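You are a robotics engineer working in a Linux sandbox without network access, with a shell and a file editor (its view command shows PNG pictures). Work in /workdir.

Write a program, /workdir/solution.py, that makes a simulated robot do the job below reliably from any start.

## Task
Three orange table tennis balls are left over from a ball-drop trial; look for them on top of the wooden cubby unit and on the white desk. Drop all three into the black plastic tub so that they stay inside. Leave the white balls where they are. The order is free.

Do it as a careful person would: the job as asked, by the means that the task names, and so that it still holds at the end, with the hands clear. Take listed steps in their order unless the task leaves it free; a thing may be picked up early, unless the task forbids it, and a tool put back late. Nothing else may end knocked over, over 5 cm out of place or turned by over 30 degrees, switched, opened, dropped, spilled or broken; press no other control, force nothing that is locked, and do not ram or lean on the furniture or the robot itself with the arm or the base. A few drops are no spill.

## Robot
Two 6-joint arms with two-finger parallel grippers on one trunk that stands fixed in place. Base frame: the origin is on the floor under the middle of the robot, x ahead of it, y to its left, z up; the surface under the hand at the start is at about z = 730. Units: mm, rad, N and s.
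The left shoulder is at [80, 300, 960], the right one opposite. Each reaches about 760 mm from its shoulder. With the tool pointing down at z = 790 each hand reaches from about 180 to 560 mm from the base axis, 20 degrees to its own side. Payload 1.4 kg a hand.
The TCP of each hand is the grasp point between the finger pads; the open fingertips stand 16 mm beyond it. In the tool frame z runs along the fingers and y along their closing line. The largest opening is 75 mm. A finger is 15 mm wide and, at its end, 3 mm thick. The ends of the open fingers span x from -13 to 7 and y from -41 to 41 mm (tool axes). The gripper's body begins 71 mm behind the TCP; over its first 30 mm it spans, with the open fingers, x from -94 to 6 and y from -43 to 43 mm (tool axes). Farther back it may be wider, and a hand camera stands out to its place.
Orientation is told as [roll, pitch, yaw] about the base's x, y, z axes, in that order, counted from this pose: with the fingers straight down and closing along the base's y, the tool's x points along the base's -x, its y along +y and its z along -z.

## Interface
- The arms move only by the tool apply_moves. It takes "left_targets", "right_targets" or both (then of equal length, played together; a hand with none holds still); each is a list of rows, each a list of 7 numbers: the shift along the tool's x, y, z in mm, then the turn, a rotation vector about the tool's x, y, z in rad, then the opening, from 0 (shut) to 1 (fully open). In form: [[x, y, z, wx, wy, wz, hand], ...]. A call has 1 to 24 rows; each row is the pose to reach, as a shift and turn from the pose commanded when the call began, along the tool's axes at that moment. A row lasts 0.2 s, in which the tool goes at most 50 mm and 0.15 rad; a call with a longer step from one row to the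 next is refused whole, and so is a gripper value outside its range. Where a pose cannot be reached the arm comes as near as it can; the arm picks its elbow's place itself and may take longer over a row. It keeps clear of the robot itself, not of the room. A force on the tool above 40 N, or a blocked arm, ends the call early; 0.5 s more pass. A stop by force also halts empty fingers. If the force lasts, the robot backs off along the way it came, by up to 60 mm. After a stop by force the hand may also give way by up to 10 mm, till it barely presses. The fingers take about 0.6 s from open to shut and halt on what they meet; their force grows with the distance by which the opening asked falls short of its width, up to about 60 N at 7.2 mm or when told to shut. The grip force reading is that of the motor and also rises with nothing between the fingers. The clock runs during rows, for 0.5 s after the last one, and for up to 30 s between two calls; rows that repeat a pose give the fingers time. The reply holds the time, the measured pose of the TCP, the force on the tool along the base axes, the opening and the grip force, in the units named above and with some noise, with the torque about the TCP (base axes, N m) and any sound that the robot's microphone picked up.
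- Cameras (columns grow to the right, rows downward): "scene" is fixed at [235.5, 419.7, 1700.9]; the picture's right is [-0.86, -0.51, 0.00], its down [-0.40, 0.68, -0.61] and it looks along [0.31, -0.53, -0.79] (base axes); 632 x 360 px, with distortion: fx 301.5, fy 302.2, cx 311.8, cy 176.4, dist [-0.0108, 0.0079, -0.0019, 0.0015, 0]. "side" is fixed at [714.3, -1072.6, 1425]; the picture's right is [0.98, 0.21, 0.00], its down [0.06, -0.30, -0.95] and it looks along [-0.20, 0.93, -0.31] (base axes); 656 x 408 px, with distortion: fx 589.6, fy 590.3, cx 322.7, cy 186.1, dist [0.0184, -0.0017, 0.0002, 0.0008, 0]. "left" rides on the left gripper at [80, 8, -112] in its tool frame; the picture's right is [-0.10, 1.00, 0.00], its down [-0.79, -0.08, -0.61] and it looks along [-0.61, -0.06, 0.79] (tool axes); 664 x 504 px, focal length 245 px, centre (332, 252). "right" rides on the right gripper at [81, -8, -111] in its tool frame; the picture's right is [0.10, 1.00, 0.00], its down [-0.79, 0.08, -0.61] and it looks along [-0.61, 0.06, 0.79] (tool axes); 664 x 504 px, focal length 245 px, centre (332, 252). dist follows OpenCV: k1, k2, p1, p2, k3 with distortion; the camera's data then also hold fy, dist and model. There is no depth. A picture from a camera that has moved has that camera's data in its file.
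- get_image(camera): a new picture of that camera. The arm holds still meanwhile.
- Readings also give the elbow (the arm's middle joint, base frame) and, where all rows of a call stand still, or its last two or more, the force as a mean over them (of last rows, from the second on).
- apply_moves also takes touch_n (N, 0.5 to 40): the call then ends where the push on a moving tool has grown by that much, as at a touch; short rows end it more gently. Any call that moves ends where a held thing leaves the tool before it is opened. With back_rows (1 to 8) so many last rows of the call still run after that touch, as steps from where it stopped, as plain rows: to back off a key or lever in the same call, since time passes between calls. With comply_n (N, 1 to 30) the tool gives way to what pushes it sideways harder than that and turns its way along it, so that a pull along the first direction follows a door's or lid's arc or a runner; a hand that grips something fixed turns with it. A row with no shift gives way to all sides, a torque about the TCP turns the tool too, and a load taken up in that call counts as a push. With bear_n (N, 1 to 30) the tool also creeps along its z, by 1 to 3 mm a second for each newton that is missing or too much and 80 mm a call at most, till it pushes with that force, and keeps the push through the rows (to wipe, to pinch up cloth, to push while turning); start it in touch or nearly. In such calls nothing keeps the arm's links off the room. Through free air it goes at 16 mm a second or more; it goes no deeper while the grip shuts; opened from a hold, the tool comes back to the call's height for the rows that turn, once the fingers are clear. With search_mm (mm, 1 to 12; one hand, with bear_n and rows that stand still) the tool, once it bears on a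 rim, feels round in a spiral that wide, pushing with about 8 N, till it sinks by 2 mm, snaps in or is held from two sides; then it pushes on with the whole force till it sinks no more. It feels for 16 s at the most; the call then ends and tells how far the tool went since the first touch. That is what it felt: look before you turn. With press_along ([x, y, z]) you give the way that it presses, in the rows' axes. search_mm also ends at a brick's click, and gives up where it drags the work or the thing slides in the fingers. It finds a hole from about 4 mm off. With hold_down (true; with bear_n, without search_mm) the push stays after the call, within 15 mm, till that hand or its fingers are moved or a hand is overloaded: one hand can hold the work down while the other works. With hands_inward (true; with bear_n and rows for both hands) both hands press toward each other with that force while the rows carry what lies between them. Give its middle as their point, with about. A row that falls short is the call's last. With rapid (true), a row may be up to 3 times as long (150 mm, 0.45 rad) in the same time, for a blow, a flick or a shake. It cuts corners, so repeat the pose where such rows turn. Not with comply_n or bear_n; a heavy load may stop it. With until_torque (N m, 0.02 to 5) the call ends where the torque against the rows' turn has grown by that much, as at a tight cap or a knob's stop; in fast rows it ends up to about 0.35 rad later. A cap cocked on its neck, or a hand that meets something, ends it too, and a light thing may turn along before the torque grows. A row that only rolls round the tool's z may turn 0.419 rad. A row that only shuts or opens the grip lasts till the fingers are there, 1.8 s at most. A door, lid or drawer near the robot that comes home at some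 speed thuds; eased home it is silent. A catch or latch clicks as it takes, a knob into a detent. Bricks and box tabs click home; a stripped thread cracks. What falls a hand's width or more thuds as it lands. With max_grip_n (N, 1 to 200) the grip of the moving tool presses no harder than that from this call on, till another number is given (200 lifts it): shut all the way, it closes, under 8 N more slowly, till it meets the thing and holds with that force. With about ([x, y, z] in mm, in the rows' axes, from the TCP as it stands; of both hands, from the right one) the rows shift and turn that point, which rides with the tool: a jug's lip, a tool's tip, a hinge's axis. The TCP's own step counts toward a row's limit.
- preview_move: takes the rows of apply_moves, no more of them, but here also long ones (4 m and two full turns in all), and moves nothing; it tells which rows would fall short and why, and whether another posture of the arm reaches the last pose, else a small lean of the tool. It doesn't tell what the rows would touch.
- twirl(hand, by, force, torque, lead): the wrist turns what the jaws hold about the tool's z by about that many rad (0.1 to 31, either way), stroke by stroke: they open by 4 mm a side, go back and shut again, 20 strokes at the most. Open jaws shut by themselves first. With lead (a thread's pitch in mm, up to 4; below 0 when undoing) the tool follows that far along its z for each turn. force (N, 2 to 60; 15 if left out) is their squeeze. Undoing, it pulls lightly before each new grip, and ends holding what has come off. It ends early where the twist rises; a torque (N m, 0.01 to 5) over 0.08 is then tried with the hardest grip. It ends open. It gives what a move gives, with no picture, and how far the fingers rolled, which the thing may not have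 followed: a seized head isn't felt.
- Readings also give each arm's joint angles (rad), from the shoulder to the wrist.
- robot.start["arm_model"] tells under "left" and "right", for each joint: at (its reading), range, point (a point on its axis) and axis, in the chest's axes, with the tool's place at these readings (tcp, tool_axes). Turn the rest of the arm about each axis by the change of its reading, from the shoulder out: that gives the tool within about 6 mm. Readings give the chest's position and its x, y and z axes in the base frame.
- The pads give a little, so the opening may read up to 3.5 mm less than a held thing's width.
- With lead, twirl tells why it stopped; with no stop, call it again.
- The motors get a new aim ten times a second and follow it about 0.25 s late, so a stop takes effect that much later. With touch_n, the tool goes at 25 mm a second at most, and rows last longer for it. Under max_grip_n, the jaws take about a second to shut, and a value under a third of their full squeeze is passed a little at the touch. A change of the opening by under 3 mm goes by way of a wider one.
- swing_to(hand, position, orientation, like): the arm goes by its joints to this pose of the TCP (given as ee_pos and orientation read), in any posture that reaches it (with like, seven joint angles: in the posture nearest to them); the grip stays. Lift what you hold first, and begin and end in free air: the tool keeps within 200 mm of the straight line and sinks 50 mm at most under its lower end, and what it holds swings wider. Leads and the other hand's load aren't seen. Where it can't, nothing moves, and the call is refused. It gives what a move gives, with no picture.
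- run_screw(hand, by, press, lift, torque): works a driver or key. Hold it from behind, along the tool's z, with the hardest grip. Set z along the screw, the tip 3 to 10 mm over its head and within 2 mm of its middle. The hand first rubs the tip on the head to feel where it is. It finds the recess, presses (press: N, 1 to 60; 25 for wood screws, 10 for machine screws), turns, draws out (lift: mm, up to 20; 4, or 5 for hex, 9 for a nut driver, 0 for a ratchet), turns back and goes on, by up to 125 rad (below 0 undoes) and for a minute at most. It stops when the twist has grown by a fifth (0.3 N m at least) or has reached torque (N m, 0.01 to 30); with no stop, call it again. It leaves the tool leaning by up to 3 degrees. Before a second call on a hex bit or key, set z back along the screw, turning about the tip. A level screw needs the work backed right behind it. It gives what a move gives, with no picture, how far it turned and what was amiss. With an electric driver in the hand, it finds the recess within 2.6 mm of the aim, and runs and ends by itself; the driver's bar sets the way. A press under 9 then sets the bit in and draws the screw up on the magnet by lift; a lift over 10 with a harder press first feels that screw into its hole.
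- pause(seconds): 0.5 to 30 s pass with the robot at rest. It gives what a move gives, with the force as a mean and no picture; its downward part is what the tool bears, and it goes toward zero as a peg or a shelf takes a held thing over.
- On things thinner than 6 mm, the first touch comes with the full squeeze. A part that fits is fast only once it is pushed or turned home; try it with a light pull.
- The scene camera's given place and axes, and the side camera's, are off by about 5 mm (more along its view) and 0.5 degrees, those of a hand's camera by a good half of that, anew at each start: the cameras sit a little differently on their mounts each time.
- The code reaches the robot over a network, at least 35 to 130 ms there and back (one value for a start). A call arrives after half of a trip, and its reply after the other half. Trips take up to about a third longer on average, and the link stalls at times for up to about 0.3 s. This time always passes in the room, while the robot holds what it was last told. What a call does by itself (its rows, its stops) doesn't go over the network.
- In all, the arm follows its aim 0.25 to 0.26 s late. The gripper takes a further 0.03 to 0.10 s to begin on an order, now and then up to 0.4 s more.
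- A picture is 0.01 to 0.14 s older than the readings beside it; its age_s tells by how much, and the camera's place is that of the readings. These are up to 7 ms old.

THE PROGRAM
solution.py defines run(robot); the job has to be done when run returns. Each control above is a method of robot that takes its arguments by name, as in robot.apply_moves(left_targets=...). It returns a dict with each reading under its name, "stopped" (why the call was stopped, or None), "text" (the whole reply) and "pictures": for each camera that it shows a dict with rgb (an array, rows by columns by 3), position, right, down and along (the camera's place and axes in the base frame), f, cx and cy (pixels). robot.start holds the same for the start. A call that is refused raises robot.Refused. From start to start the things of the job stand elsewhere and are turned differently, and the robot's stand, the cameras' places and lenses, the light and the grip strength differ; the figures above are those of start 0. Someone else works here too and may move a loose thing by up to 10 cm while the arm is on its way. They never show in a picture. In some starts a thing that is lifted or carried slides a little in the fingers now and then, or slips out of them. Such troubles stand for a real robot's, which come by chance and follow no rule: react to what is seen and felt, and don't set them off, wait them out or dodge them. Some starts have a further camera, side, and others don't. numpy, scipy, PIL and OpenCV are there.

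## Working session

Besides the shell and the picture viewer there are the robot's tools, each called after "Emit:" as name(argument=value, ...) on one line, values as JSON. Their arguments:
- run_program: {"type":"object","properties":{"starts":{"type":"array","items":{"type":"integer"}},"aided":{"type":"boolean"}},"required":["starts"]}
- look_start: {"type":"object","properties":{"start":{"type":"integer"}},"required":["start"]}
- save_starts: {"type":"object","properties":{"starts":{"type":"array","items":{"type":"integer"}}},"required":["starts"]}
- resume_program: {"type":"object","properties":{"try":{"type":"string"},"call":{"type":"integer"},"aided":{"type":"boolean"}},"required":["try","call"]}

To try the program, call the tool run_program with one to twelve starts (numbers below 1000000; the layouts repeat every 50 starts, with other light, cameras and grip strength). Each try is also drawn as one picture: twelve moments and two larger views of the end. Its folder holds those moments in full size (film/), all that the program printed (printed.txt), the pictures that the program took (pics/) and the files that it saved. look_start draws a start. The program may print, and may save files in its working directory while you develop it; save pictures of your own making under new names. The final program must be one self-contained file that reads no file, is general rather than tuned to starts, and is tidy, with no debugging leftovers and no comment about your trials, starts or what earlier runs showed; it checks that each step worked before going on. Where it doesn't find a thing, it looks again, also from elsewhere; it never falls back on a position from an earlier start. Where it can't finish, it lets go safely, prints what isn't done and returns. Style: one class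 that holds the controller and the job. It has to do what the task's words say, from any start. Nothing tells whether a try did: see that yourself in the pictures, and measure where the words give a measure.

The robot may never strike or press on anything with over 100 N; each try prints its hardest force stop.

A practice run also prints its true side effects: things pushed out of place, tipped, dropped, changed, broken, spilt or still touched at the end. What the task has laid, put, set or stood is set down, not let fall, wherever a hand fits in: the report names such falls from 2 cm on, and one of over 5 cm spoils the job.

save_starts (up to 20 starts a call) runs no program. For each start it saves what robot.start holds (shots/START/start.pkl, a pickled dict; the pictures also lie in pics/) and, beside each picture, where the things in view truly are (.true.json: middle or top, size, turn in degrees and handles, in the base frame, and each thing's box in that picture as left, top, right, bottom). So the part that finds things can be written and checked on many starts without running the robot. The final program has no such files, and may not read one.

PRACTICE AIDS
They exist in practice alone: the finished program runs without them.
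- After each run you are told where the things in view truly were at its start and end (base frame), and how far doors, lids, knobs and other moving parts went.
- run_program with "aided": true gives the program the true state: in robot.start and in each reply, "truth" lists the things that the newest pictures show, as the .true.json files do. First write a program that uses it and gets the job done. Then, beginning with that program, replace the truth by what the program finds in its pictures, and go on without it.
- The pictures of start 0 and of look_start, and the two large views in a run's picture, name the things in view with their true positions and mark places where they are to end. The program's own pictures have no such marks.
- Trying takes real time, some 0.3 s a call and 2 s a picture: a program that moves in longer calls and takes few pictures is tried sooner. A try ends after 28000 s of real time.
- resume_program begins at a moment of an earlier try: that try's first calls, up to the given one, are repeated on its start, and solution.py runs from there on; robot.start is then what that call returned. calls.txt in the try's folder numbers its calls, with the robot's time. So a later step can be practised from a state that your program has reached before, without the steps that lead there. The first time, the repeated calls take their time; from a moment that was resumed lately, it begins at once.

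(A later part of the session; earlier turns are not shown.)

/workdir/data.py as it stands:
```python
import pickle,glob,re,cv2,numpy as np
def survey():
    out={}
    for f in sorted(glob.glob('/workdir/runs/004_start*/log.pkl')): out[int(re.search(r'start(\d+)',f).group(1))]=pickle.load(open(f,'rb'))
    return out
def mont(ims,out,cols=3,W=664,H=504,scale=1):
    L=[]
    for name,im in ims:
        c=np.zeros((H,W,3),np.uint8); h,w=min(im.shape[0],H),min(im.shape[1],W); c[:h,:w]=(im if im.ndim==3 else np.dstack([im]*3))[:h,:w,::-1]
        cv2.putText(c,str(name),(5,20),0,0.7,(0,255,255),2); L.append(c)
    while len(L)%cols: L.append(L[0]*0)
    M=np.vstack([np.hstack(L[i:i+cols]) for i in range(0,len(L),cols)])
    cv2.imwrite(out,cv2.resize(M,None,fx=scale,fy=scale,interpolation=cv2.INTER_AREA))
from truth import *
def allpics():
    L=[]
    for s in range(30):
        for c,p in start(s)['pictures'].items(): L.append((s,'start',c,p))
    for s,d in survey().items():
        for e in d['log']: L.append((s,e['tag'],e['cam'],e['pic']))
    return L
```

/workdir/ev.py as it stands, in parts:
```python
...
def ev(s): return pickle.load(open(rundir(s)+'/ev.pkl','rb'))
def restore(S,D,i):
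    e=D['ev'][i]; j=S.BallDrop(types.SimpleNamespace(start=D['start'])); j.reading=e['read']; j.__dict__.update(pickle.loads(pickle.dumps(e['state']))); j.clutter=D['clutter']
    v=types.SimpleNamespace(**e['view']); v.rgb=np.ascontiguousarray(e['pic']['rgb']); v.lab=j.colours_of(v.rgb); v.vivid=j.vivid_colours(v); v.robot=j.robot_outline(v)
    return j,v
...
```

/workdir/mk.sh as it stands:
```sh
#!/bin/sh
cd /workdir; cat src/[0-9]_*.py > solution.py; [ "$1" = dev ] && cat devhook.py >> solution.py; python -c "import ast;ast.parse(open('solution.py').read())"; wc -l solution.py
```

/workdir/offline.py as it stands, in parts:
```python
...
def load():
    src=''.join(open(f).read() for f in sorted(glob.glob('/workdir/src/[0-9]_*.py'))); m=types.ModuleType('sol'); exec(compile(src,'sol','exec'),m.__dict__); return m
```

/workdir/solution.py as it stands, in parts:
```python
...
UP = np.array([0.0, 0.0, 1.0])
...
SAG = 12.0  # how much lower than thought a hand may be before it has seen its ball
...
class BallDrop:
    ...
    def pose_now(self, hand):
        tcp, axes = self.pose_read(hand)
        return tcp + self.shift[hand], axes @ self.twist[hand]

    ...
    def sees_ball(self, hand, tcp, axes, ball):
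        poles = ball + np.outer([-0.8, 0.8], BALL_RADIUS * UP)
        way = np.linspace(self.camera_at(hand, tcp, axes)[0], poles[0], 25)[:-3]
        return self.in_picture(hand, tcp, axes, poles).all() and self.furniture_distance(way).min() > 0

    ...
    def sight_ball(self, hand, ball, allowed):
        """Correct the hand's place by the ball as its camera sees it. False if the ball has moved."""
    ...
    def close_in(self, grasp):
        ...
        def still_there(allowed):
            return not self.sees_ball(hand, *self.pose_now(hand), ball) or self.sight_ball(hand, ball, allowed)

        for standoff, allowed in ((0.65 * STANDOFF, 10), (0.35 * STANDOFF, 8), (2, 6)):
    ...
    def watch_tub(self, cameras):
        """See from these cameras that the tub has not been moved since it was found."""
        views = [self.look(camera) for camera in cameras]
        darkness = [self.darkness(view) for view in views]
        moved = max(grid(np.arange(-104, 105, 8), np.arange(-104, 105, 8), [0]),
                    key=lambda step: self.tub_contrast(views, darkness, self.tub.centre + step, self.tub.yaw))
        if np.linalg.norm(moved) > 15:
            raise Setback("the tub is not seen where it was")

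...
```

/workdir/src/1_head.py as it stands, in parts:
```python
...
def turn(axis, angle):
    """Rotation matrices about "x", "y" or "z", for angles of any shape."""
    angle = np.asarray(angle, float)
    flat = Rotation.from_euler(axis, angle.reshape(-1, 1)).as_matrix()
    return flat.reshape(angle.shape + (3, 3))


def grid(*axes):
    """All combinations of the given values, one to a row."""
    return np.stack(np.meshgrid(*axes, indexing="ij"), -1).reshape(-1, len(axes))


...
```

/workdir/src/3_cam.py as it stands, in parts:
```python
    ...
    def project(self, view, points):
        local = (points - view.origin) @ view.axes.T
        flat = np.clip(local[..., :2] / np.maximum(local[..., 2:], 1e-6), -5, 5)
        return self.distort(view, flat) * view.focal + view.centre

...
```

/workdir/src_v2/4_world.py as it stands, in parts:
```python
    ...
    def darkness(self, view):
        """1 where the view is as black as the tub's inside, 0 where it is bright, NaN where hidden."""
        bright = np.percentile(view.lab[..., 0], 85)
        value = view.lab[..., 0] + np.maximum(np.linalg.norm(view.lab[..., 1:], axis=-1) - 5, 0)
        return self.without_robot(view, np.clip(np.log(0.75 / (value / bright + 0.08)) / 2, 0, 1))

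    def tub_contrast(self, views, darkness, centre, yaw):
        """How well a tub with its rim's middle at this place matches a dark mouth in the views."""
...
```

View /tmp/m35.png

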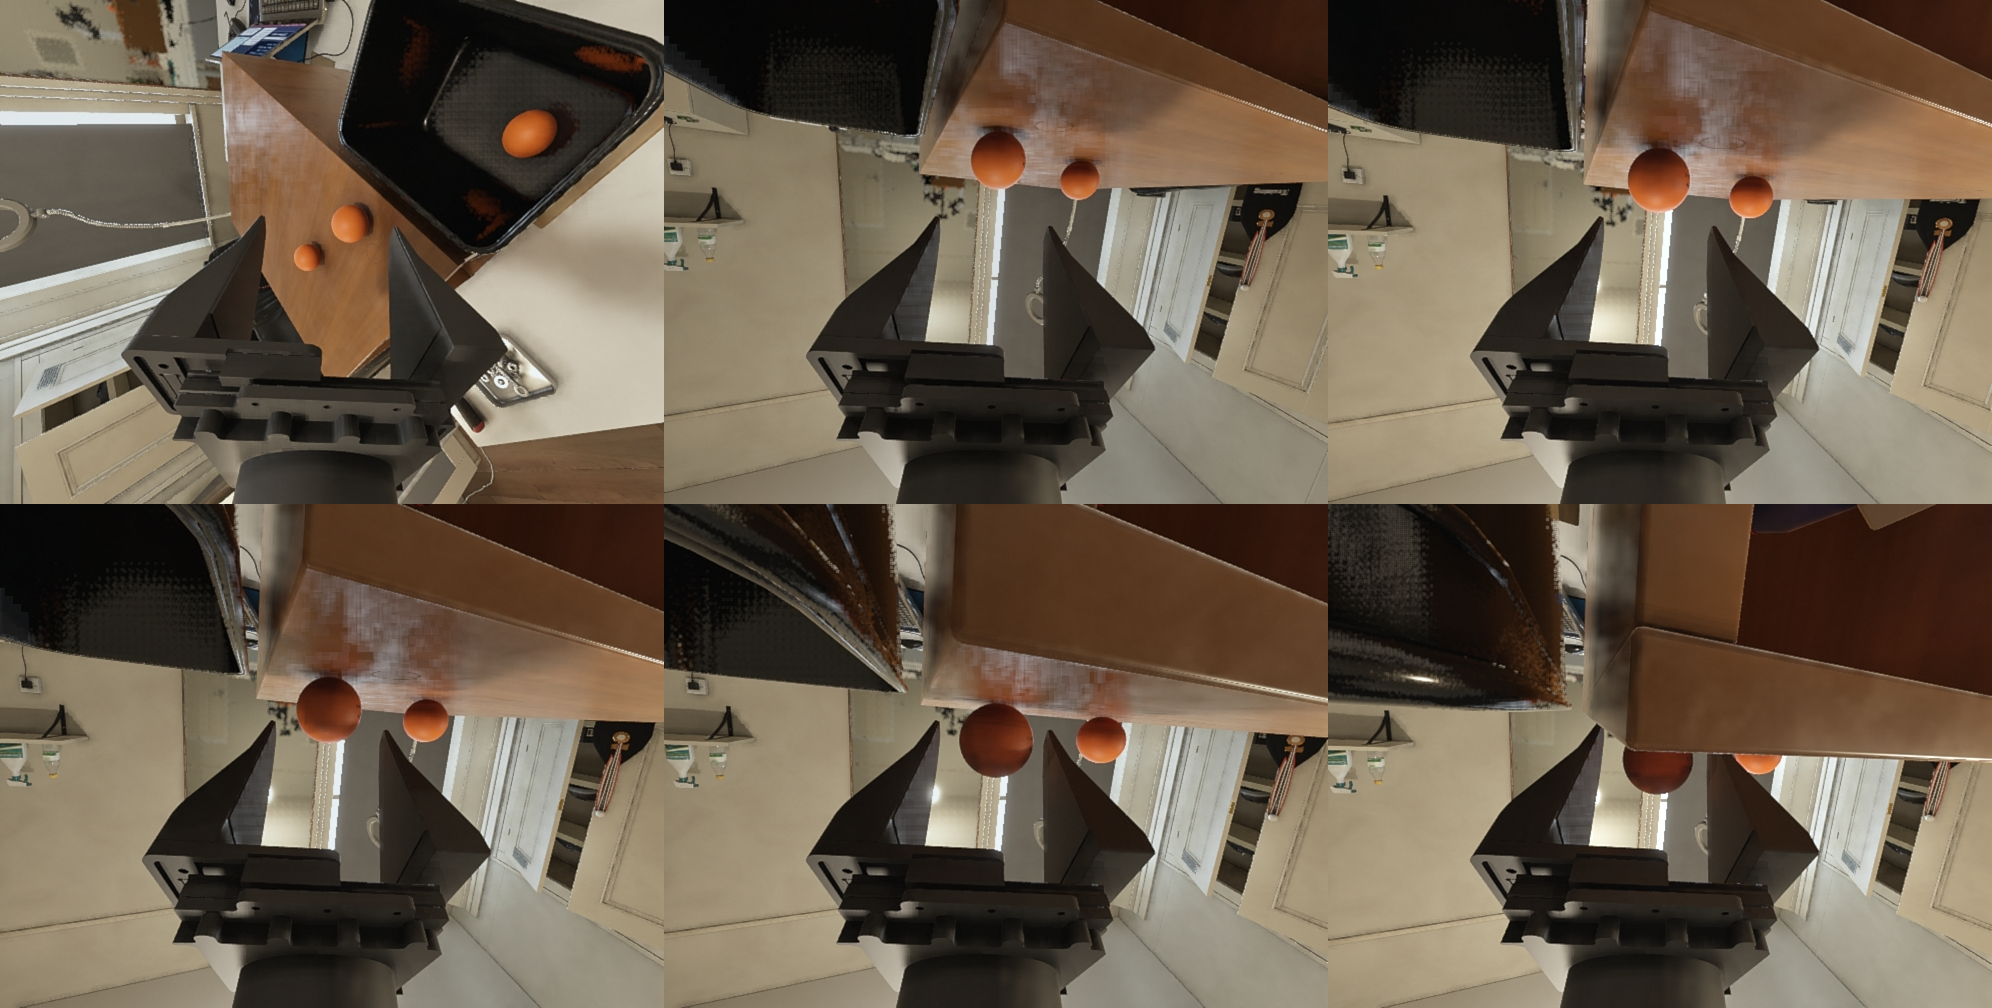

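View /tmp/m30.png

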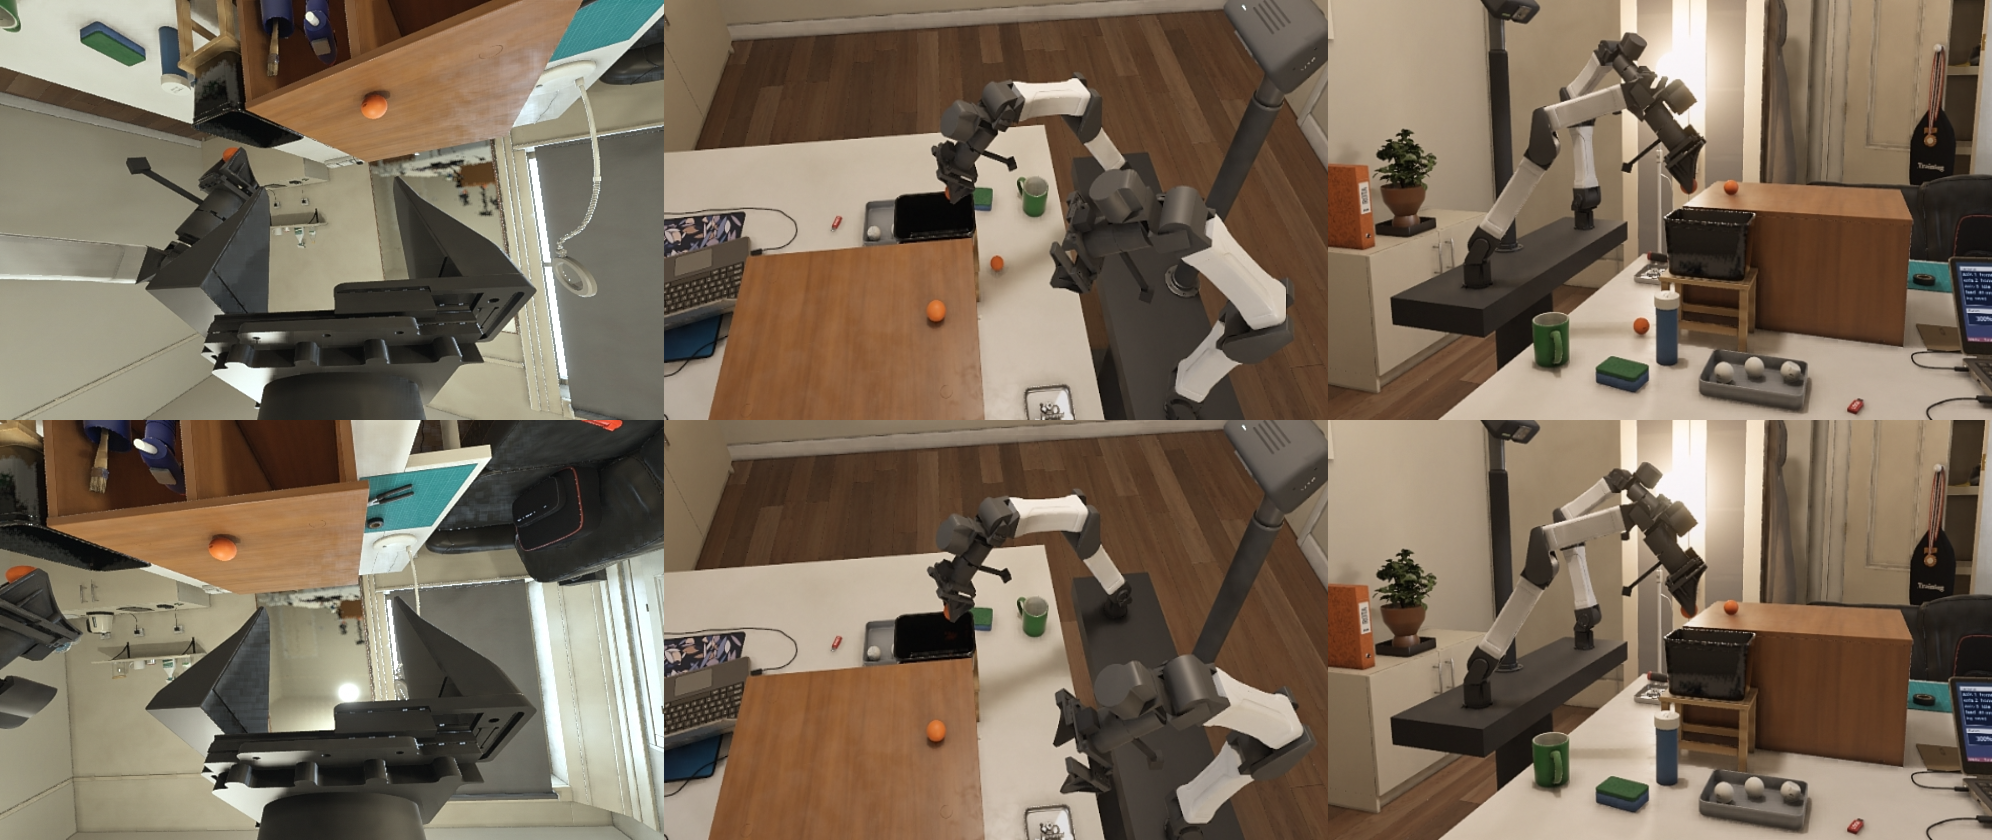

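```bash
cd /workdir && cp solution.py final_021.py && rm -rf src_v3 && cp -r src src_v3 && ./mk.sh dev && cat lg.sh lgs.sh ev.py ev2.py | head -80
```

```text
1385 solution.py
#!/bin/sh
# compact log of the last run of a start
d=$(ls -d /workdir/runs/*_start$1 | tail -1); echo "== $d"; grep -vE "${2:-look#| move |work_grip . 56|heard: thud$}" $d/dev.txt | sed 's/array//g; s/  */ /g' | cut -c1-${3:-190}
#!/bin/sh
# very compact log
for s in "$@"; do ./lg.sh $s 'look#| move |work_grip|heard: thud$|trim|get_ready' 150 | awk '/sight_ball True/{if(!f){print; f=1}; next} {f=0; print}' | sed 's/twist.*//; s/ back\[[^]]*\]//; s/truth-model/tm/'; done
import pickle,glob,sys,types,numpy as np,cv2
from data import mont
def rundir(s): return sorted(glob.glob(f'/workdir/runs/*_start{s}'))[-1] if not isinstance(s,str) or s.isdigit() else '/workdir/runs/'+s
def ev(s): return pickle.load(open(rundir(s)+'/ev.pkl','rb'))
def restore(S,D,i):
    e=D['ev'][i]; j=S.BallDrop(types.SimpleNamespace(start=D['start'])); j.reading=e['read']; j.__dict__.update(pickle.loads(pickle.dumps(e['state']))); j.clutter=D['clutter']
    v=types.SimpleNamespace(**e['view']); v.rgb=np.ascontiguousarray(e['pic']['rgb']); v.lab=j.colours_of(v.rgb); v.vivid=j.vivid_colours(v); v.robot=j.robot_outline(v)
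    return j,v
if __name__=='__main__':
    from offline import load
    S=load(); L=[]
    for a in sys.argv[1:]:
        s,ii=a.split(':'); D=ev(s)
        for i in map(int,ii.split(',')):
            j,v=restore(S,D,i); im=v.rgb.copy()
            for r,d in v.sightings: cv2.drawMarker(im,tuple(map(int,j.project(v,v.origin+r))),(0,255,0),0,8)
            L.append((f'{s}#{i} {v.camera}',im))
    mont(L,'tmp/a.png',cols=min(3,len(L)),scale=1 if len(L)<5 else .75)
# crops round the fingers with fitted circles
from ev import *
from offline import load
S=load(); L=[]
for a in sys.argv[1:]:
    s,ii=a.split(':'); D=ev(s)
    for i in map(int,ii.split(',')):
        j,v=restore(S,D,i); im=cv2.resize(v.rgb,None,fx=2,fy=2,interpolation=cv2.INTER_CUBIC)
        for r,d in j.spot_balls(v):
            u=S.unit(np.cross(r,v.axes[1])); w=np.cross(r,u); t=20/np.sqrt(d*d-400)
            for a_ in np.arange(0,6.28,.15): cv2.circle(im,tuple((2*j.project(v,v.origin+r+t*(np.cos(a_)*u+np.sin(a_)*w))+.5).astype(int)),1,(0,255,0),-1)
        L.append((f'{s[-8:]}#{i} {v.camera}',im[260:660,440:880].copy()))
mont(L,'tmp/a.png',cols=min(3,len(L)),scale=1)
```

Emit:
run_program(starts=[30,35], aided=true)

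```text
start 30: the program ran to its end; ended at 235 s after 121 calls; force stops 0; side effects: none; picture: runs/022_start30/film.png
truly, at the start (base frame, mm): table tennis ball middle [572.0, -36.0, 1046.0], turned 18.0 degrees; plastic tub middle [588.0, -133.0, 956.0], turned -90.0 degrees; table tennis ball middle [586.0, 126.0, 1046.0], turned -61.0 degrees; table tennis ball middle [428.0, -171.0, 750.0], turned 44.0 degrees; ball tube cap middle [530.0, -290.0, 868.0], turned -90.0 degrees; washer middle [319.0, 263.0, 746.0], turned -58.0 degrees; wing nut middle [323.0, 262.0, 741.0], turned -140.0 degrees; nut middle [335.0, 296.0, 738.0], turned -122.0 degrees; nut middle [338.0, 255.0, 743.0], turned -45.0 degrees; nut middle [344.0, 267.0, 738.0], turned 175.0 degrees; bolt middle [329.0, 242.0, 742.0], turned -175.0 degrees; washer middle [290.0, 249.0, 735.0], turned -8.0 degrees; ball tube middle [530.0, -290.0, 797.0], turned -90.0 degrees; steel dish middle [335.0, 250.0, 740.0], turned -90.0 degrees; washer middle [320.0, 230.0, 740.0], turned 161.0 degrees; washer middle [348.0, 222.0, 746.0], turned 141.0 degrees
truly, at the end (base frame, mm): table tennis ball middle [599.0, -111.0, 912.0], turned 20.0 degrees; plastic tub middle [588.0, -133.0, 956.0], turned -90.0 degrees; table tennis ball middle [590.0, -153.0, 912.0], turned 155.0 degrees; table tennis ball middle [656.0, -117.0, 912.0], turned 83.0 degrees; ball tube cap middle [530.0, -290.0, 868.0], turned -90.0 degrees; wooden riser middle [588.0, -133.0, 809.0], turned -90.0 degrees
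truly, parts that move: glue gun trigger slides from 0 (shut) to 7 (open) mm: -0 at the start, -0 to -0 on the way, -0 at the end; glue gun power button slides from 0 (shut) to 2 (open) mm: -0 at the start, -0 to -0 on the way, -0 at the end
Looking again: the tub is not seen where it was.
Looking again: the tub is not seen where it was.
All 3 orange balls are dropped into the tub; 3 could be seen in it.

start 35: the program ran to its end; ended at 206 s after 102 calls; force stops 0; side effects: none; picture: runs/022_start35/film.png
truly, at the start (base frame, mm): table tennis ball middle [653.0, -18.0, 1046.0], turned -142.0 degrees; plastic tub middle [638.0, -133.0, 956.0], turned -90.0 degrees; table tennis ball middle [702.0, 92.0, 1046.0], turned 131.0 degrees; table tennis ball middle [446.0, -106.0, 750.0], turned -85.0 degrees; mug middle [350.0, -380.0, 777.0], turned -50.0 degrees; washer middle [369.0, 263.0, 746.0], turned -58.0 degrees; nut middle [385.0, 296.0, 738.0], turned -122.0 degrees; nut middle [388.0, 255.0, 743.0], turned -45.0 degrees; nut middle [394.0, 267.0, 738.0], turned 175.0 degrees; wing nut middle [373.0, 262.0, 741.0], turned -140.0 degrees; bolt middle [379.0, 242.0, 742.0], turned -175.0 degrees; nut middle [419.0, 253.0, 738.0], turned 80.0 degrees; steel dish middle [385.0, 250.0, 740.0], turned -90.0 degrees; washer middle [398.0, 222.0, 746.0], turned 141.0 degrees; nut middle [398.0, 229.0, 742.0], turned -39.0 degrees; washer middle [370.0, 230.0, 740.0], turned 161.0 degrees
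truly, at the end (base frame, mm): table tennis ball middle [700.0, -112.0, 912.0], turned 174.0 degrees; plastic tub middle [638.0, -133.0, 956.0], turned -90.0 degrees; table tennis ball middle [621.0, -103.0, 912.0], turned -139.0 degrees; table tennis ball middle [587.0, -151.0, 912.0], turned 106.0 degrees
truly, parts that move: glue gun power button slides from 0 (shut) to 2 (open) mm: -0 at the start, -0 to -0 on the way, -0 at the end; glue gun trigger slides from 0 (shut) to 7 (open) mm: -0 at the start, -0 to -0 on the way, -0 at the end
All 3 orange balls are dropped into the tub; 3 could be seen in it.
```

```bash
cd /workdir && ./lg.sh 30 ' move |work_grip|trim' 200; ./lg.sh 35 ' move |work_grip|trim|look#' 200; cat offline.py; cat t26.py
```

```text
== /workdir/runs/022_start30
 look#0 left 0
 look#1 right 1
 look#2 left 2
 look#3 right 2
 look#4 scene 3
 look#5 side 4
 10.3 survey balls [([ 581., 133., 1051.]), ([ 570., -28., 1051.]), ([ 425., -164., 750.])] tub [ 586. -126.3 1027. ] 0 0.44 twist [([-0.1, -1.9, 1.1]), ([-0.4, 3.5, 2.8])]
 10.3 best_grasp right [ 570.1 -28.2 1050.5] q[ 25 62 5 59 -11 -4] off[-3. 0. 0.] back[-0.4 -0.4 0.8] cost0.13
 look#6 right 2
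 27.0 sight_ball True shift[-2. 5.8 -9.3] intool[19.7 -2.3 61.9] truth-model[ 1.9 -7.8 -4.5]
 27.0 get_ready q[ 25 63 5 59 -10 -4] spare46 off[-3. 0. 0.] cost0.13 risk0.06 mount[ 6. 1.5 -2.2]
 look#7 right 2
 29.0 sight_ball True shift[-1.5 5.6 -9.6] intool[13.3 1. 42.7] truth-model[ 1.9 -7.8 -4.5]
 look#8 right 2
 31.1 sight_ball True shift[-0.8 2.9 -9.5] intool[ 8.7 -1.5 24.4] truth-model[ 1.9 -7.8 -4.5]
 look#9 right 3
 33.1 sight_ball True shift[-0.7 3. -9.8] intool[0.3 0.3 5.1] truth-model[ 1.9 -7.8 -4.5]
 look#10 right 2
 36.7 sight_ball True shift[ -0.6 2.9 -10.1] intool[-3. 0.7 1.3] truth-model[ 1.9 -7.8 -4.5]
 look#11 right 1
 42.7 check_hold held [-4.1 -0.2 -0.4]
 look#12 left 1
 look#13 scene 2
 look#14 side 3
 49.2 !! SETBACK in watch_tub: the tub is not seen where it was
 look#15 left 1
 look#16 right 2
 look#17 left 1
 look#18 right 1
 look#19 scene 2
 look#20 side 3
 64.6 survey balls [([ 582., 131., 1047.]), ([ 427., -168., 750.])] tub [ 587.1 -129. 1022.5] 1 0.43 twist [([ 0.1, -1.8, 1. ]), ([-0.6, 3.5, 3.2])]
 look#21 right 1
 72.4 check_hold held [-3.1 -0.1 -1.8]
 72.4 sight_tub shift[-2.9 0.4 -5.7]
 79.3 send heard: thud
 look#22 right 2
 96.3 count_in_tub = 1
 96.3 best_grasp right [ 426.9 -168.2 750. ] q[ 20 62 -63 42 2 2] off[-2. 0. 4.] back[-0.4 -0.1 0.9] cost0.17
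 look#23 right 1
 110.3 sight_ball True shift[ -2. -1.4 -10.1] intool[17.3 0.1 69.6] truth-model[ 1.1 -2.8 0. ]
 110.3 get_ready q[ 22 62 -64 43 5 2] spare267 off[-2. 0. 4.] cost0.17 risk0.09 mount[ 6. 1.5 -2.2]
 look#24 right 1
 112.2 sight_ball True shift[-0.7 -3.5 -9.9] intool[10.5 0.6 48.3] truth-model[ 1.1 -2.8 0. ]
 look#25 right 1
 114.0 sight_ball True shift[-1.2 -3.4 -9.6] intool[ 4.9 0.4 29.3] truth-model[ 1.1 -2.8 0. ]
 look#26 right 1
 115.8 sight_ball True shift[-1.4 -2.4 -9.5] intool[ 0.3 -0.8 6.9] truth-model[ 1.1 -2.8 0. ]
 look#27 right 1
 118.3 sight_ball True shift[-1.5 -2.3 -9.4] intool[-0.9 -0.1 6. ] truth-model[ 1.1 -2.8 0. ]
 look#28 right 0
 124.1 check_hold held [ 0.6 -0.2 4.4]
 look#29 left 1
 look#30 scene 1
 look#31 side 1
 134.5 !! SETBACK in watch_tub: the tub is not seen where it was
 look#32 left 0
 look#33 right 1
 look#34 left 1
 look#35 right 1
 look#36 scene 1
 look#37 side 2
 151.0 survey balls [([ 582., 131., 1046.])] tub [ 587.5 -130.3 1021. ] 1 0.44 twist [([-0. , -1.9, 0.8]), ([-0.6, 3.5, 3. ])]
 look#38 right 1
 158.4 check_hold held [ 1.3 -0.2 4. ]
 158.4 sight_tub shift[-2.7 -1. -8.9]
 165.3 send heard: thud
 look#39 right 3
 182.9 count_in_tub = 2
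 182.9 best_grasp left [ 582.4 130.6 1045.7] q[-18 72 -3 62 0 -1] off[1. 0. 7.] back[-0.6 0.2 0.8] cost0.33
 look#40 left 1
 190.6 sight_ball True shift[-8.5 4.7 5.3] intool[31.5 -1.4 87. ] truth-model[ 3.6 -4.6 0.3]
 190.6 get_ready q[-18 70 -3 62 0 -1] spare101 off[1. 0. 7.] cost0.33 risk0.07 mount[-4.5 0.8 3. ]
 look#41 left 1
 192.9 sight_ball True shift[-8.8 4. 4.9] intool[16.5 -0.7 49.2] truth-model[ 3.6 -4.6 0.3]
 look#42 left 1
 194.8 sight_ball True shift[-9. 3.8 5.2] intool[18.2 0.7 31.7] truth-model[ 3.6 -4.6 0.3]
 look#43 left 0
 206.1 check_hold held [ 1.3 -0.5 3.6]
 look#44 right 0
 look#45 scene 0
 look#46 side 1
 211.7 watch_tub [0. 3. 0.] 0.33
 look#47 left 0
 211.7 check_hold held [ 2.6 -0.7 3.2]
 211.7 sight_tub shift[-4.7 1.4 2.6]
 218.4 send heard: thud
 look#48 left 3
 233.0 count_in_tub = 3
== /workdir/runs/022_start35
 9.9 survey balls [([ 655., -24., 1045.]), ([ 705., 86., 1045.]), ([ 445., -114., 750.])] tub [ 641. -136.8 1019.5] -0 0.53 twist [([ 1.2, 2. , -3.3]), ([ 0.4, -3.4, 1.8])]
 9.9 best_grasp right [ 444.5 -113.9 750. ] q[ 26 52 -47 26 4 8] off[-2. 0. 4.] back[-0.3 -0.1 0.9] cost0.17
 27.8 sight_ball True shift[-4.6 -3.8 7.1] intool[13.8 4.6 81.9] truth-model[1.5 7.9 0. ]
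 27.8 get_ready q[ 27 51 -47 26 5 8] spare174 off[-2. 0. 4.] cost0.17 risk0.08 mount[-1.5 0.8 3.8]
 29.8 sight_ball True shift[-4.4 -4.2 6.3] intool[ 5.4 1.7 50.5] truth-model[1.5 7.9 0. ]
 31.6 sight_ball True shift[-4.7 -4.2 6.6] intool[ 3.1 -0.4 30.1] truth-model[1.5 7.9 0. ]
 33.4 sight_ball True shift[-5.4 -2.9 6.5] intool[ 1. -2.1 7.6] truth-model[1.5 7.9 0. ]
 38.6 sight_ball True shift[-5.7 -2.7 6.2] intool[-2.7 -0.1 3.6] truth-model[1.5 7.9 0. ]
 44.2 check_hold held [1.6 0. 1.2]
 54.6 watch_tub [ 0. -3. 0.] 0.40
 54.6 check_hold held [ 1.1 -0.2 2.4]
 54.6 sight_tub shift[-2.3 1.1 6.3]
 62.7 send heard: thud
 78.9 count_in_tub = 1
 78.9 best_grasp right [ 655.5 -24.2 1044.9] q[27 40 15 60 11 4] off[-2. 0. 4.] back[-0.6 -0.2 0.8] cost0.19
 87.7 sight_ball True shift[-6.1 -3.4 8.9] intool[20.6 0.8 76.4] truth-model[-2.5 6.2 1.1]
 87.7 get_ready q[27 32 23 59 10 4] spare0 off[-2. 0. 4.] cost0.19 risk0.05 mount[-1.5 0.8 3.8]
 91.5 sight_ball True shift[-8.5 -1.3 7.6] intool[14.3 -1.1 46.1] truth-model[-2.5 6.2 1.1]
 95.8 sight_ball True shift[-8.5 -2.3 6.5] intool[ 9.1 2.5 27.7] truth-model[-2.5 6.2 1.1]
 100.6 sight_ball True shift[-9.7 -3.1 6. ] intool[-5.4 1. 8.6] truth-model[-2.5 6.2 1.1]
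 103.4 sight_ball True shift[-10.2 -3.3 6.2] intool[-1.1 -0.2 4.3] truth-model[-2.5 6.2 1.1]
 115.0 check_hold held [ 3.6 -0.1 4.9]
 118.9 watch_tub [ 0. -3. 0.] 0.41
 118.9 check_hold held [ 4. -0.6 4.7]
 118.9 sight_tub shift[-9.1 0.7 9.8]
 144.8 count_in_tub = 2
 144.8 best_grasp left [ 705.4 86.4 1045. ] q[-18 41 12 66 10 43] off[ 3. 0. 10.] back[-0.6 -0. 0.8] cost1.69
 153.8 sight_ball True shift[ 3.7 -3.7 -15. ] intool[38.4 6. 58.7] truth-model[-3.4 5.6 1. ]
 153.8 get_ready q[-18 44 12 66 9 43] spare8 off[ 3. 0. 10.] cost1.69 risk0.82 mount[ 2.2 2.2 -1.5]
 156.4 sight_ball True shift[ 3.9 -3.4 -14.9] intool[31.3 -2.3 48.4] truth-model[-3.4 5.6 1. ]
 158.9 sight_ball True shift[ 2.9 -3.2 -14.7] intool[17.6 0.8 32.9] truth-model[-3.4 5.6 1. ]
 161.3 sight_ball True shift[ 2.7 -1.7 -14.6] intool[ 2.8 -1.6 13.4] truth-model[-3.4 5.6 1. ]
 166.9 sight_ball True shift[ 2.8 -0.1 -14.5] intool[ 2.8 -1.2 11.7] truth-model[-3.4 5.6 1. ]
 171.7 check_hold held [ 1.3 -0.3 8.3]
 176.7 watch_tub [ 0. -1.5 0. ] 0.43
 176.7 check_hold held [ 0.6 -0.4 8.8]
 176.7 sight_tub shift[ -0.5 -0.1 -15.8]
 204.3 count_in_tub = 3
import types,sys,glob,importlib
def load():
    src=''.join(open(f).read() for f in sorted(glob.glob('/workdir/src/[0-9]_*.py'))); m=types.ModuleType('sol'); exec(compile(src,'sol','exec'),m.__dict__); return m
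from ev import *; from offline import load; import re; from multiprocessing import Pool
np.set_printoptions(precision=1,suppress=True,linewidth=200)
S=load(); cv2.setNumThreads(1); unit,turn=S.unit,S.turn
def ring(half):
    angle=np.linspace(0,2*np.pi,64,endpoint=False); c=np.stack([np.cos(angle),np.sin(angle)],1)
    r=half*c/np.abs(c).max(1,keepdims=True); core=np.clip(r,-half+16,half-16); n=unit(r-core)
    return np.c_[core+16*n,0*angle],np.c_[n,0*angle]
MO,N=ring(S.TUB_MOUTH); RI,_=ring(S.TUB_RIM)
def contrast(j,view,dark,points,offs,w=1):
    depth=(points-view.origin)@view.axes[2]
    if depth.min()<30: return 0
    rim=j.project(view,points); t=np.roll(rim,1,0)-np.roll(rim,-1,0)
    n=np.stack([t[:,1],-t[:,0]],1)/(np.linalg.norm(t,axis=1)[:,None]+1e-6)
    o=np.array(offs)[:,None]*view.focal[0]/depth; v=j.sample(dark,rim+o[...,None]*n)
    return np.nansum(w*(v[3:]-v[:3]))/(3*len(rim))
def make(wm,ws,cap):
    def f(j,views,darkness,centre,yaw):
        R=turn('z',yaw).T; tot=0
        for view,dark in zip(views,darkness):
            if view.origin[2]<centre[2]+5: continue
            if wm: tot+=wm*contrast(j,view,dark,centre+MO@R,[2,5,10,-2,-5,-10])
            if ws:
                P=centre+RI@R; away=(unit(P-view.origin)*(N@R)).sum(1)>-0.1
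                if not hasattr(view,'cap') or view.capv!=cap: view.cap=np.clip(dark/cap,0,1); view.capv=cap
                tot+=ws*contrast(j,view,view.cap,P,[2,5,10,-3,-10,-16],away)
        return tot/len(views)
    return f
V={'old':None,'m+s.3':make(1,1,.3),'m+2s.3':make(1,2,.3),'m+s.5':make(1,1,.5)}
def one(a):
    run,i=a; D=ev(run); j,v=restore(S,D,i); dk=[j.darkness(v)]; ray=unit(j.tub.centre-v.origin); out=[]
    if v.origin[2]<j.tub.centre[2]+20: return None
    rng=np.random.default_rng(i)
    starts=[j.tub.centre+ray*al+rng.normal(0,5,3) for al in (-25,0,25)]
    for name,f in V.items():
        if f: j.tub_contrast=types.MethodType(f,j)
        row=[]
        for c in starts:
            fit=j.fit_tub([v],dk,c,j.tub.yaw,True); m=j.tub.centre-fit.centre; row.append((m@ray,np.linalg.norm(m-ray*(m@ray)),fit.score,np.degrees(fit.yaw-j.tub.yaw)))
        out.append(row)
    return a,np.array(out)
if __name__=='__main__':
    runs=[r.split('/')[-1] for r in sorted(glob.glob('runs/0*_start*')) if glob.glob(r+'/ev.pkl') and r.split('/')[-1]>='013']
    A=[(run,int(m[1])) for run in runs for m in re.finditer(r'look#(\d+) \w+ \d+\n.*check_hold.*\n.*sight_tub',open('runs/'+run+'/dev.txt').read())]
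    R=[r for r in Pool(2).map(one,A) if r]; pickle.dump(R,open('tmp/t26.pkl','wb'))
    X=np.array([r[1] for r in R]); side=np.array([r[0][0]<'019' for r in R]); print(len(R))
    for k,name in enumerate(V):
        x=X[:,k]; b=x[np.arange(len(x)),x[:,:,2].argmax(1)]
        print(name,'single: along pct',np.percentile(x[side][...,0],[1,5,50,95,99]),'best of 3: along',np.percentile(b[side,0],[0,5,50,95,100]),'perp',np.percentile(b[side,1],[50,95,100]),'score',np.round(np.percentile(b[:,2],[0,50])*100))
        print('    ',[(R[n][0][0][-6:],R[n][0][1],round(b[n,0]),round(b[n,1])) for n in range(len(R)) if abs(b[n,0])>15 or b[n,1]>15])
```

```bash
cd /workdir && cat > t27.py <<'E'
from ev import *; from offline import load
np.set_printoptions(precision=2,suppress=True,linewidth=200)
S=load(); D=ev(30); L=[]
for ii in ((12,13,14),(29,30,31)):
    vs=[restore(S,D,i) for i in ii]; j=vs[0][0]; views=[v for _,v in vs]; dk=[j.darkness(v) for v in views]
    steps=S.grid(np.arange(-104,105,8),np.arange(-104,105,8),[0])
    sc=np.array([[j.tub_contrast([v],[d],j.tub.centre+s,j.tub.yaw) for v,d in zip(views,dk)] for s in steps])
    b=sc.mean(1).argmax(); near=np.flatnonzero(np.linalg.norm(steps,axis=1)<15); n=near[sc[near].mean(1).argmax()]
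    print(steps[b],sc[b],steps[n],sc[n])
    for v,d in zip(views,dk):
        im=v.rgb.copy(); im[np.isnan(d)]=im[np.isnan(d)]//2+np.array([0,0,120],np.uint8)
        for s,c in ((steps[b],(255,0,0)),(steps[n],(0,255,0))):
            P=j.tub.centre+s+np.c_[np.array([[1,1],[1,-1],[-1,-1],[-1,1]])*S.TUB_MOUTH,np.zeros(4)]@S.turn('z',j.tub.yaw).T
            cv2.polylines(im,[j.project(v,P).astype(np.int32)],True,c,1)
        L.append((v.camera,im))
mont(L,'tmp/a.png',cols=3,scale=1)
E
python t27.py
```

```text
[ 0 16  0] [0.37 0.44 0.34] [0 8 0] [0.42 0.35 0.36]
[ 0 16  0] [0.35 0.43 0.37] [0 8 0] [0.41 0.34 0.38]
```

View /workdir/tmp/a.png

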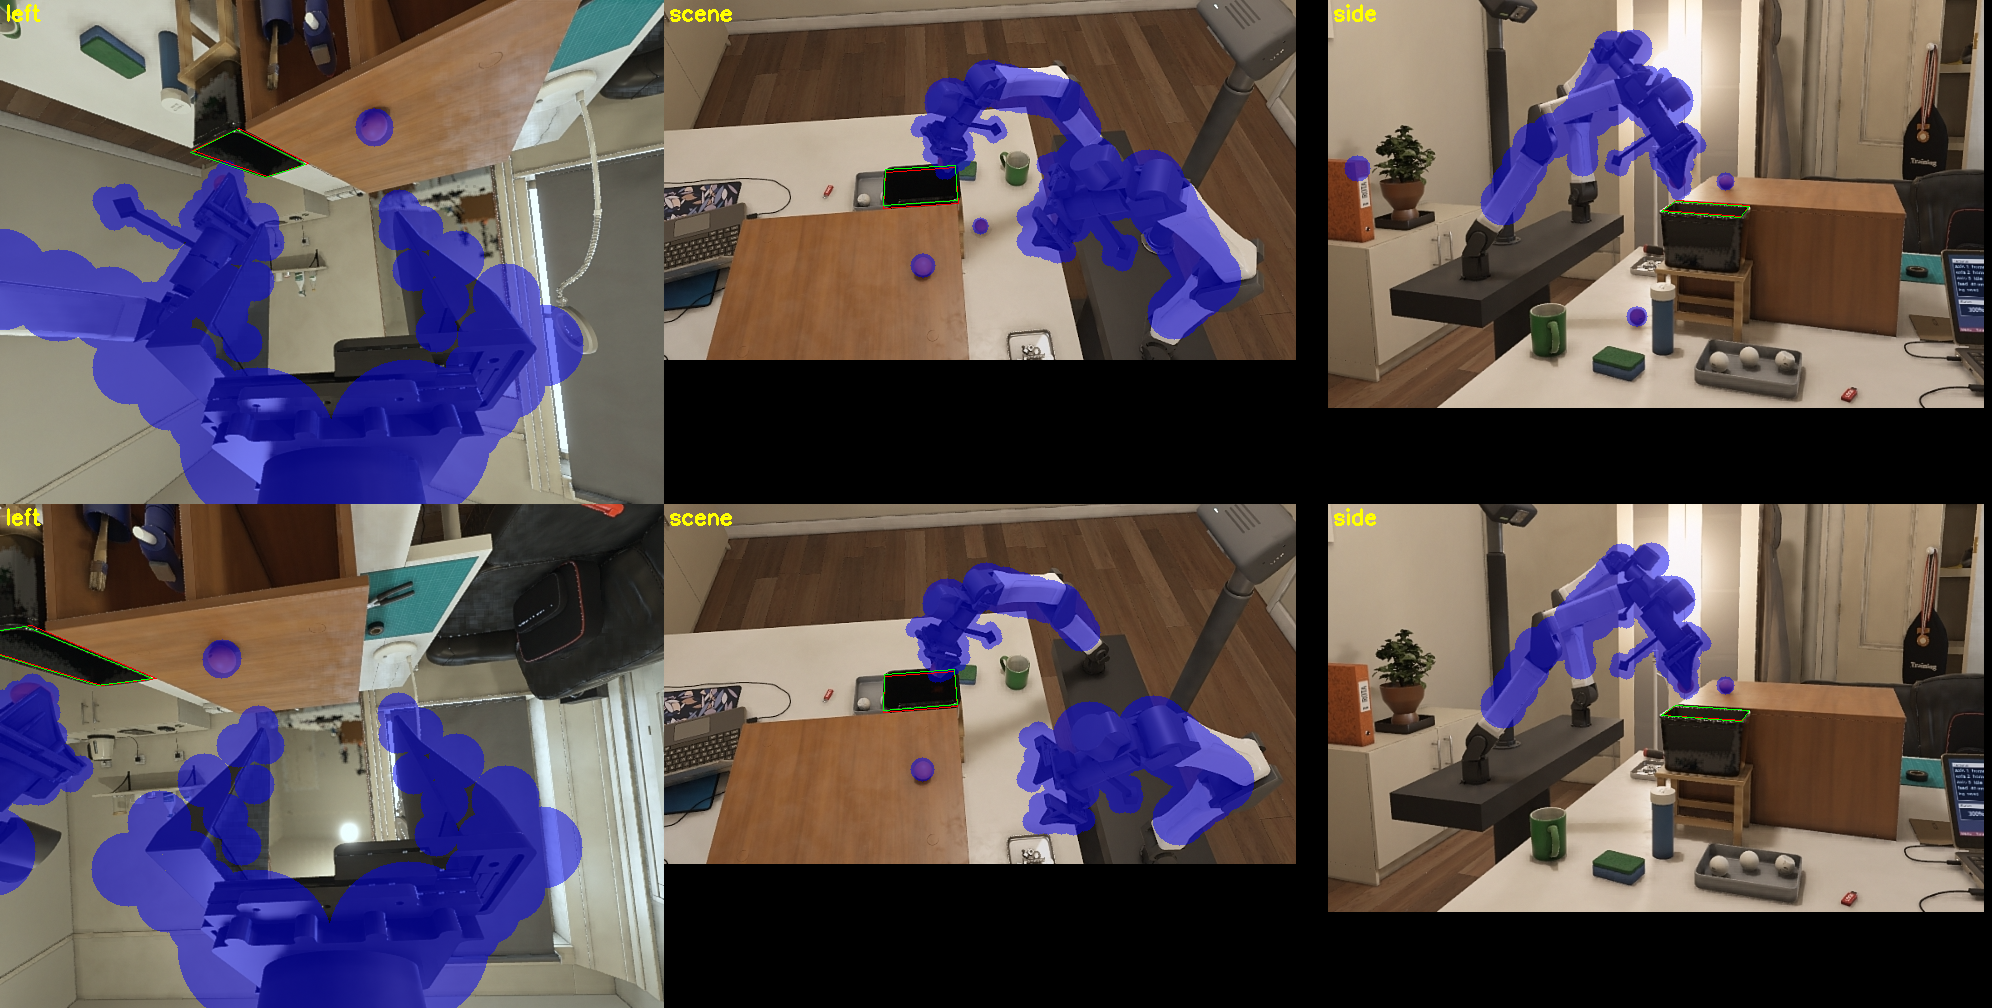

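```bash
cd /workdir && cat > t28.py <<'E'
from ev import *; from offline import load; import re; from multiprocessing import Pool
np.set_printoptions(precision=2,suppress=True,linewidth=200)
S=load(); cv2.setNumThreads(1)
def one(a):
    run,ii=a; D=ev(run)
    vs=[restore(S,D,i) for i in ii]; j=vs[0][0]; views=[v for _,v in vs]; dk=[j.darkness(v) for v in views]
    steps=S.grid(np.arange(-64,65,4),np.arange(-64,65,4),[0])
    sc=np.array([[j.tub_contrast([v],[d],j.tub.centre+s,j.tub.yaw) for v,d in zip(views,dk)] for s in steps])
    return a,steps,sc,[v.camera for v in views]
if __name__=='__main__':
    A=[]
    for r in sorted(glob.glob('runs/0*_start*')):
        if not glob.glob(r+'/ev.pkl'): continue
        t=open(r+'/dev.txt').read()
        for m in re.finditer(r'look#(\d+) (left|right) \d+\n +look#(\d+) scene \d+\n +look#(\d+) side \d+\n[^\n]*watch_tub',t):
            A.append((r.split('/')[-1],tuple(int(m[k]) for k in (1,3,4))))
    print(len(A)); R=Pool(2).map(one,A); pickle.dump(R,open('tmp/t28.pkl','wb'))
    for name,cols in (('all',[0,1,2]),('no side',[0,1])):
        for dist in (0,24,32,40):
            out=[]
            for a,steps,sc,_ in R:
                s=sc[:,cols].mean(1)
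                for d in ([(0,0)] if dist==0 else [(dist,0),(-dist,0),(0,dist),(0,-dist)]):
                    rel=steps[:,:2]-d; on=(rel%8==0).all(1)
                    out.append(s[on].max()/s[on&(np.linalg.norm(rel,axis=1)<15)].max())
            print(name,dist,np.percentile(out,[0,5,25,50,95,100]))
E
python t28.py
```

```text
6
all 0 [1.   1.   1.   1.   1.02 1.02]
all 24 [1.   1.03 1.47 1.82 2.42 2.43]
all 32 [1.23 1.25 1.78 2.16 2.79 2.83]
all 40 [1.48 1.5  2.01 2.44 3.03 3.07]
no side 0 [1.   1.   1.   1.   1.05 1.06]
no side 24 [1.   1.03 1.57 1.74 2.23 2.41]
no side 32 [1.32 1.37 1.73 2.11 2.71 3.06]
no side 40 [1.7  1.79 2.05 2.33 3.05 3.54]
```

```bash
cd /workdir && grep -n "def watch_tub" -A 9 src/*.py && grep -n "def still_there" -A 3 src/*.py && python - <<'E'
import glob
def sub(old,new):
    hits=[f for f in glob.glob('/workdir/src/[0-9]_*.py') if old in open(f).read()]
    assert len(hits)==1,(old,hits); t=open(hits[0]).read(); assert t.count(old)==1; open(hits[0],'w').write(t.replace(old,new))
sub('''        moved = max(grid(np.arange(-104, 105, 8), np.arange(-104, 105, 8), [0]),
                    key=lambda step: self.tub_contrast(views, darkness, self.tub.centre + step, self.tub.yaw))
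        if np.linalg.norm(moved) > 15:
''','''        steps = grid(np.arange(-104, 105, 8), np.arange(-104, 105, 8), [0])
        match = np.array([self.tub_contrast(views, darkness, self.tub.centre + step, self.tub.yaw) for step in steps])
        if match.max() > 1.12 * match[np.linalg.norm(steps, axis=1) < 15].max():
''')
sub('''            return not self.sees_ball(hand, *self.pose_now(hand), ball) or self.sight_ball(hand, ball, allowed)
''','''            place, axes = self.pose_now(hand)
            in_clear_view = self.sees_ball(hand, place - 0.5 * SAG * UP, axes, ball)
            return not in_clear_view or self.sight_ball(hand, ball, allowed)
''')
E
./mk.sh; awk 'length>120' solution.py | wc -l; diff final_021.py solution.py
```

```text
src/7_job.py:213:    def watch_tub(self, cameras):
src/7_job.py-214-        """See from these cameras that the tub has not been moved since it was found."""
src/7_job.py-215-        views = [self.look(camera) for camera in cameras]
src/7_job.py-216-        darkness = [self.darkness(view) for view in views]
src/7_job.py-217-        moved = max(grid(np.arange(-104, 105, 8), np.arange(-104, 105, 8), [0]),
src/7_job.py-218-                    key=lambda step: self.tub_contrast(views, darkness, self.tub.centre + step, self.tub.yaw))
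src/7_job.py-219-        if np.linalg.norm(moved) > 15:
src/7_job.py-220-            raise Setback("the tub is not seen where it was")
src/7_job.py-221-
src/7_job.py-222-    def sight_tub(self, hand, view):
src/7_job.py:136:        def still_there(allowed):
src/7_job.py-137-            return not self.sees_ball(hand, *self.pose_now(hand), ball) or self.sight_ball(hand, ball, allowed)
src/7_job.py-138-
src/7_job.py-139-        for standoff, allowed in ((0.65 * STANDOFF, 10), (0.35 * STANDOFF, 8), (2, 6)):
1324 solution.py
0
1144c1144,1146
<             return not self.sees_ball(hand, *self.pose_now(hand), ball) or self.sight_ball(hand, ball, allowed)
---
>             place, axes = self.pose_now(hand)
>             in_clear_view = self.sees_ball(hand, place - 0.5 * SAG * UP, axes, ball)
>             return not in_clear_view or self.sight_ball(hand, ball, allowed)
1224,1226c1226,1228
<         moved = max(grid(np.arange(-104, 105, 8), np.arange(-104, 105, 8), [0]),
<                     key=lambda step: self.tub_contrast(views, darkness, self.tub.centre + step, self.tub.yaw))
<         if np.linalg.norm(moved) > 15:
---
>         steps = grid(np.arange(-104, 105, 8), np.arange(-104, 105, 8), [0])
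>         match = np.array([self.tub_contrast(views, darkness, self.tub.centre + step, self.tub.yaw) for step in steps])
>         if match.max() > 1.12 * match[np.linalg.norm(steps, axis=1) < 15].max():
```

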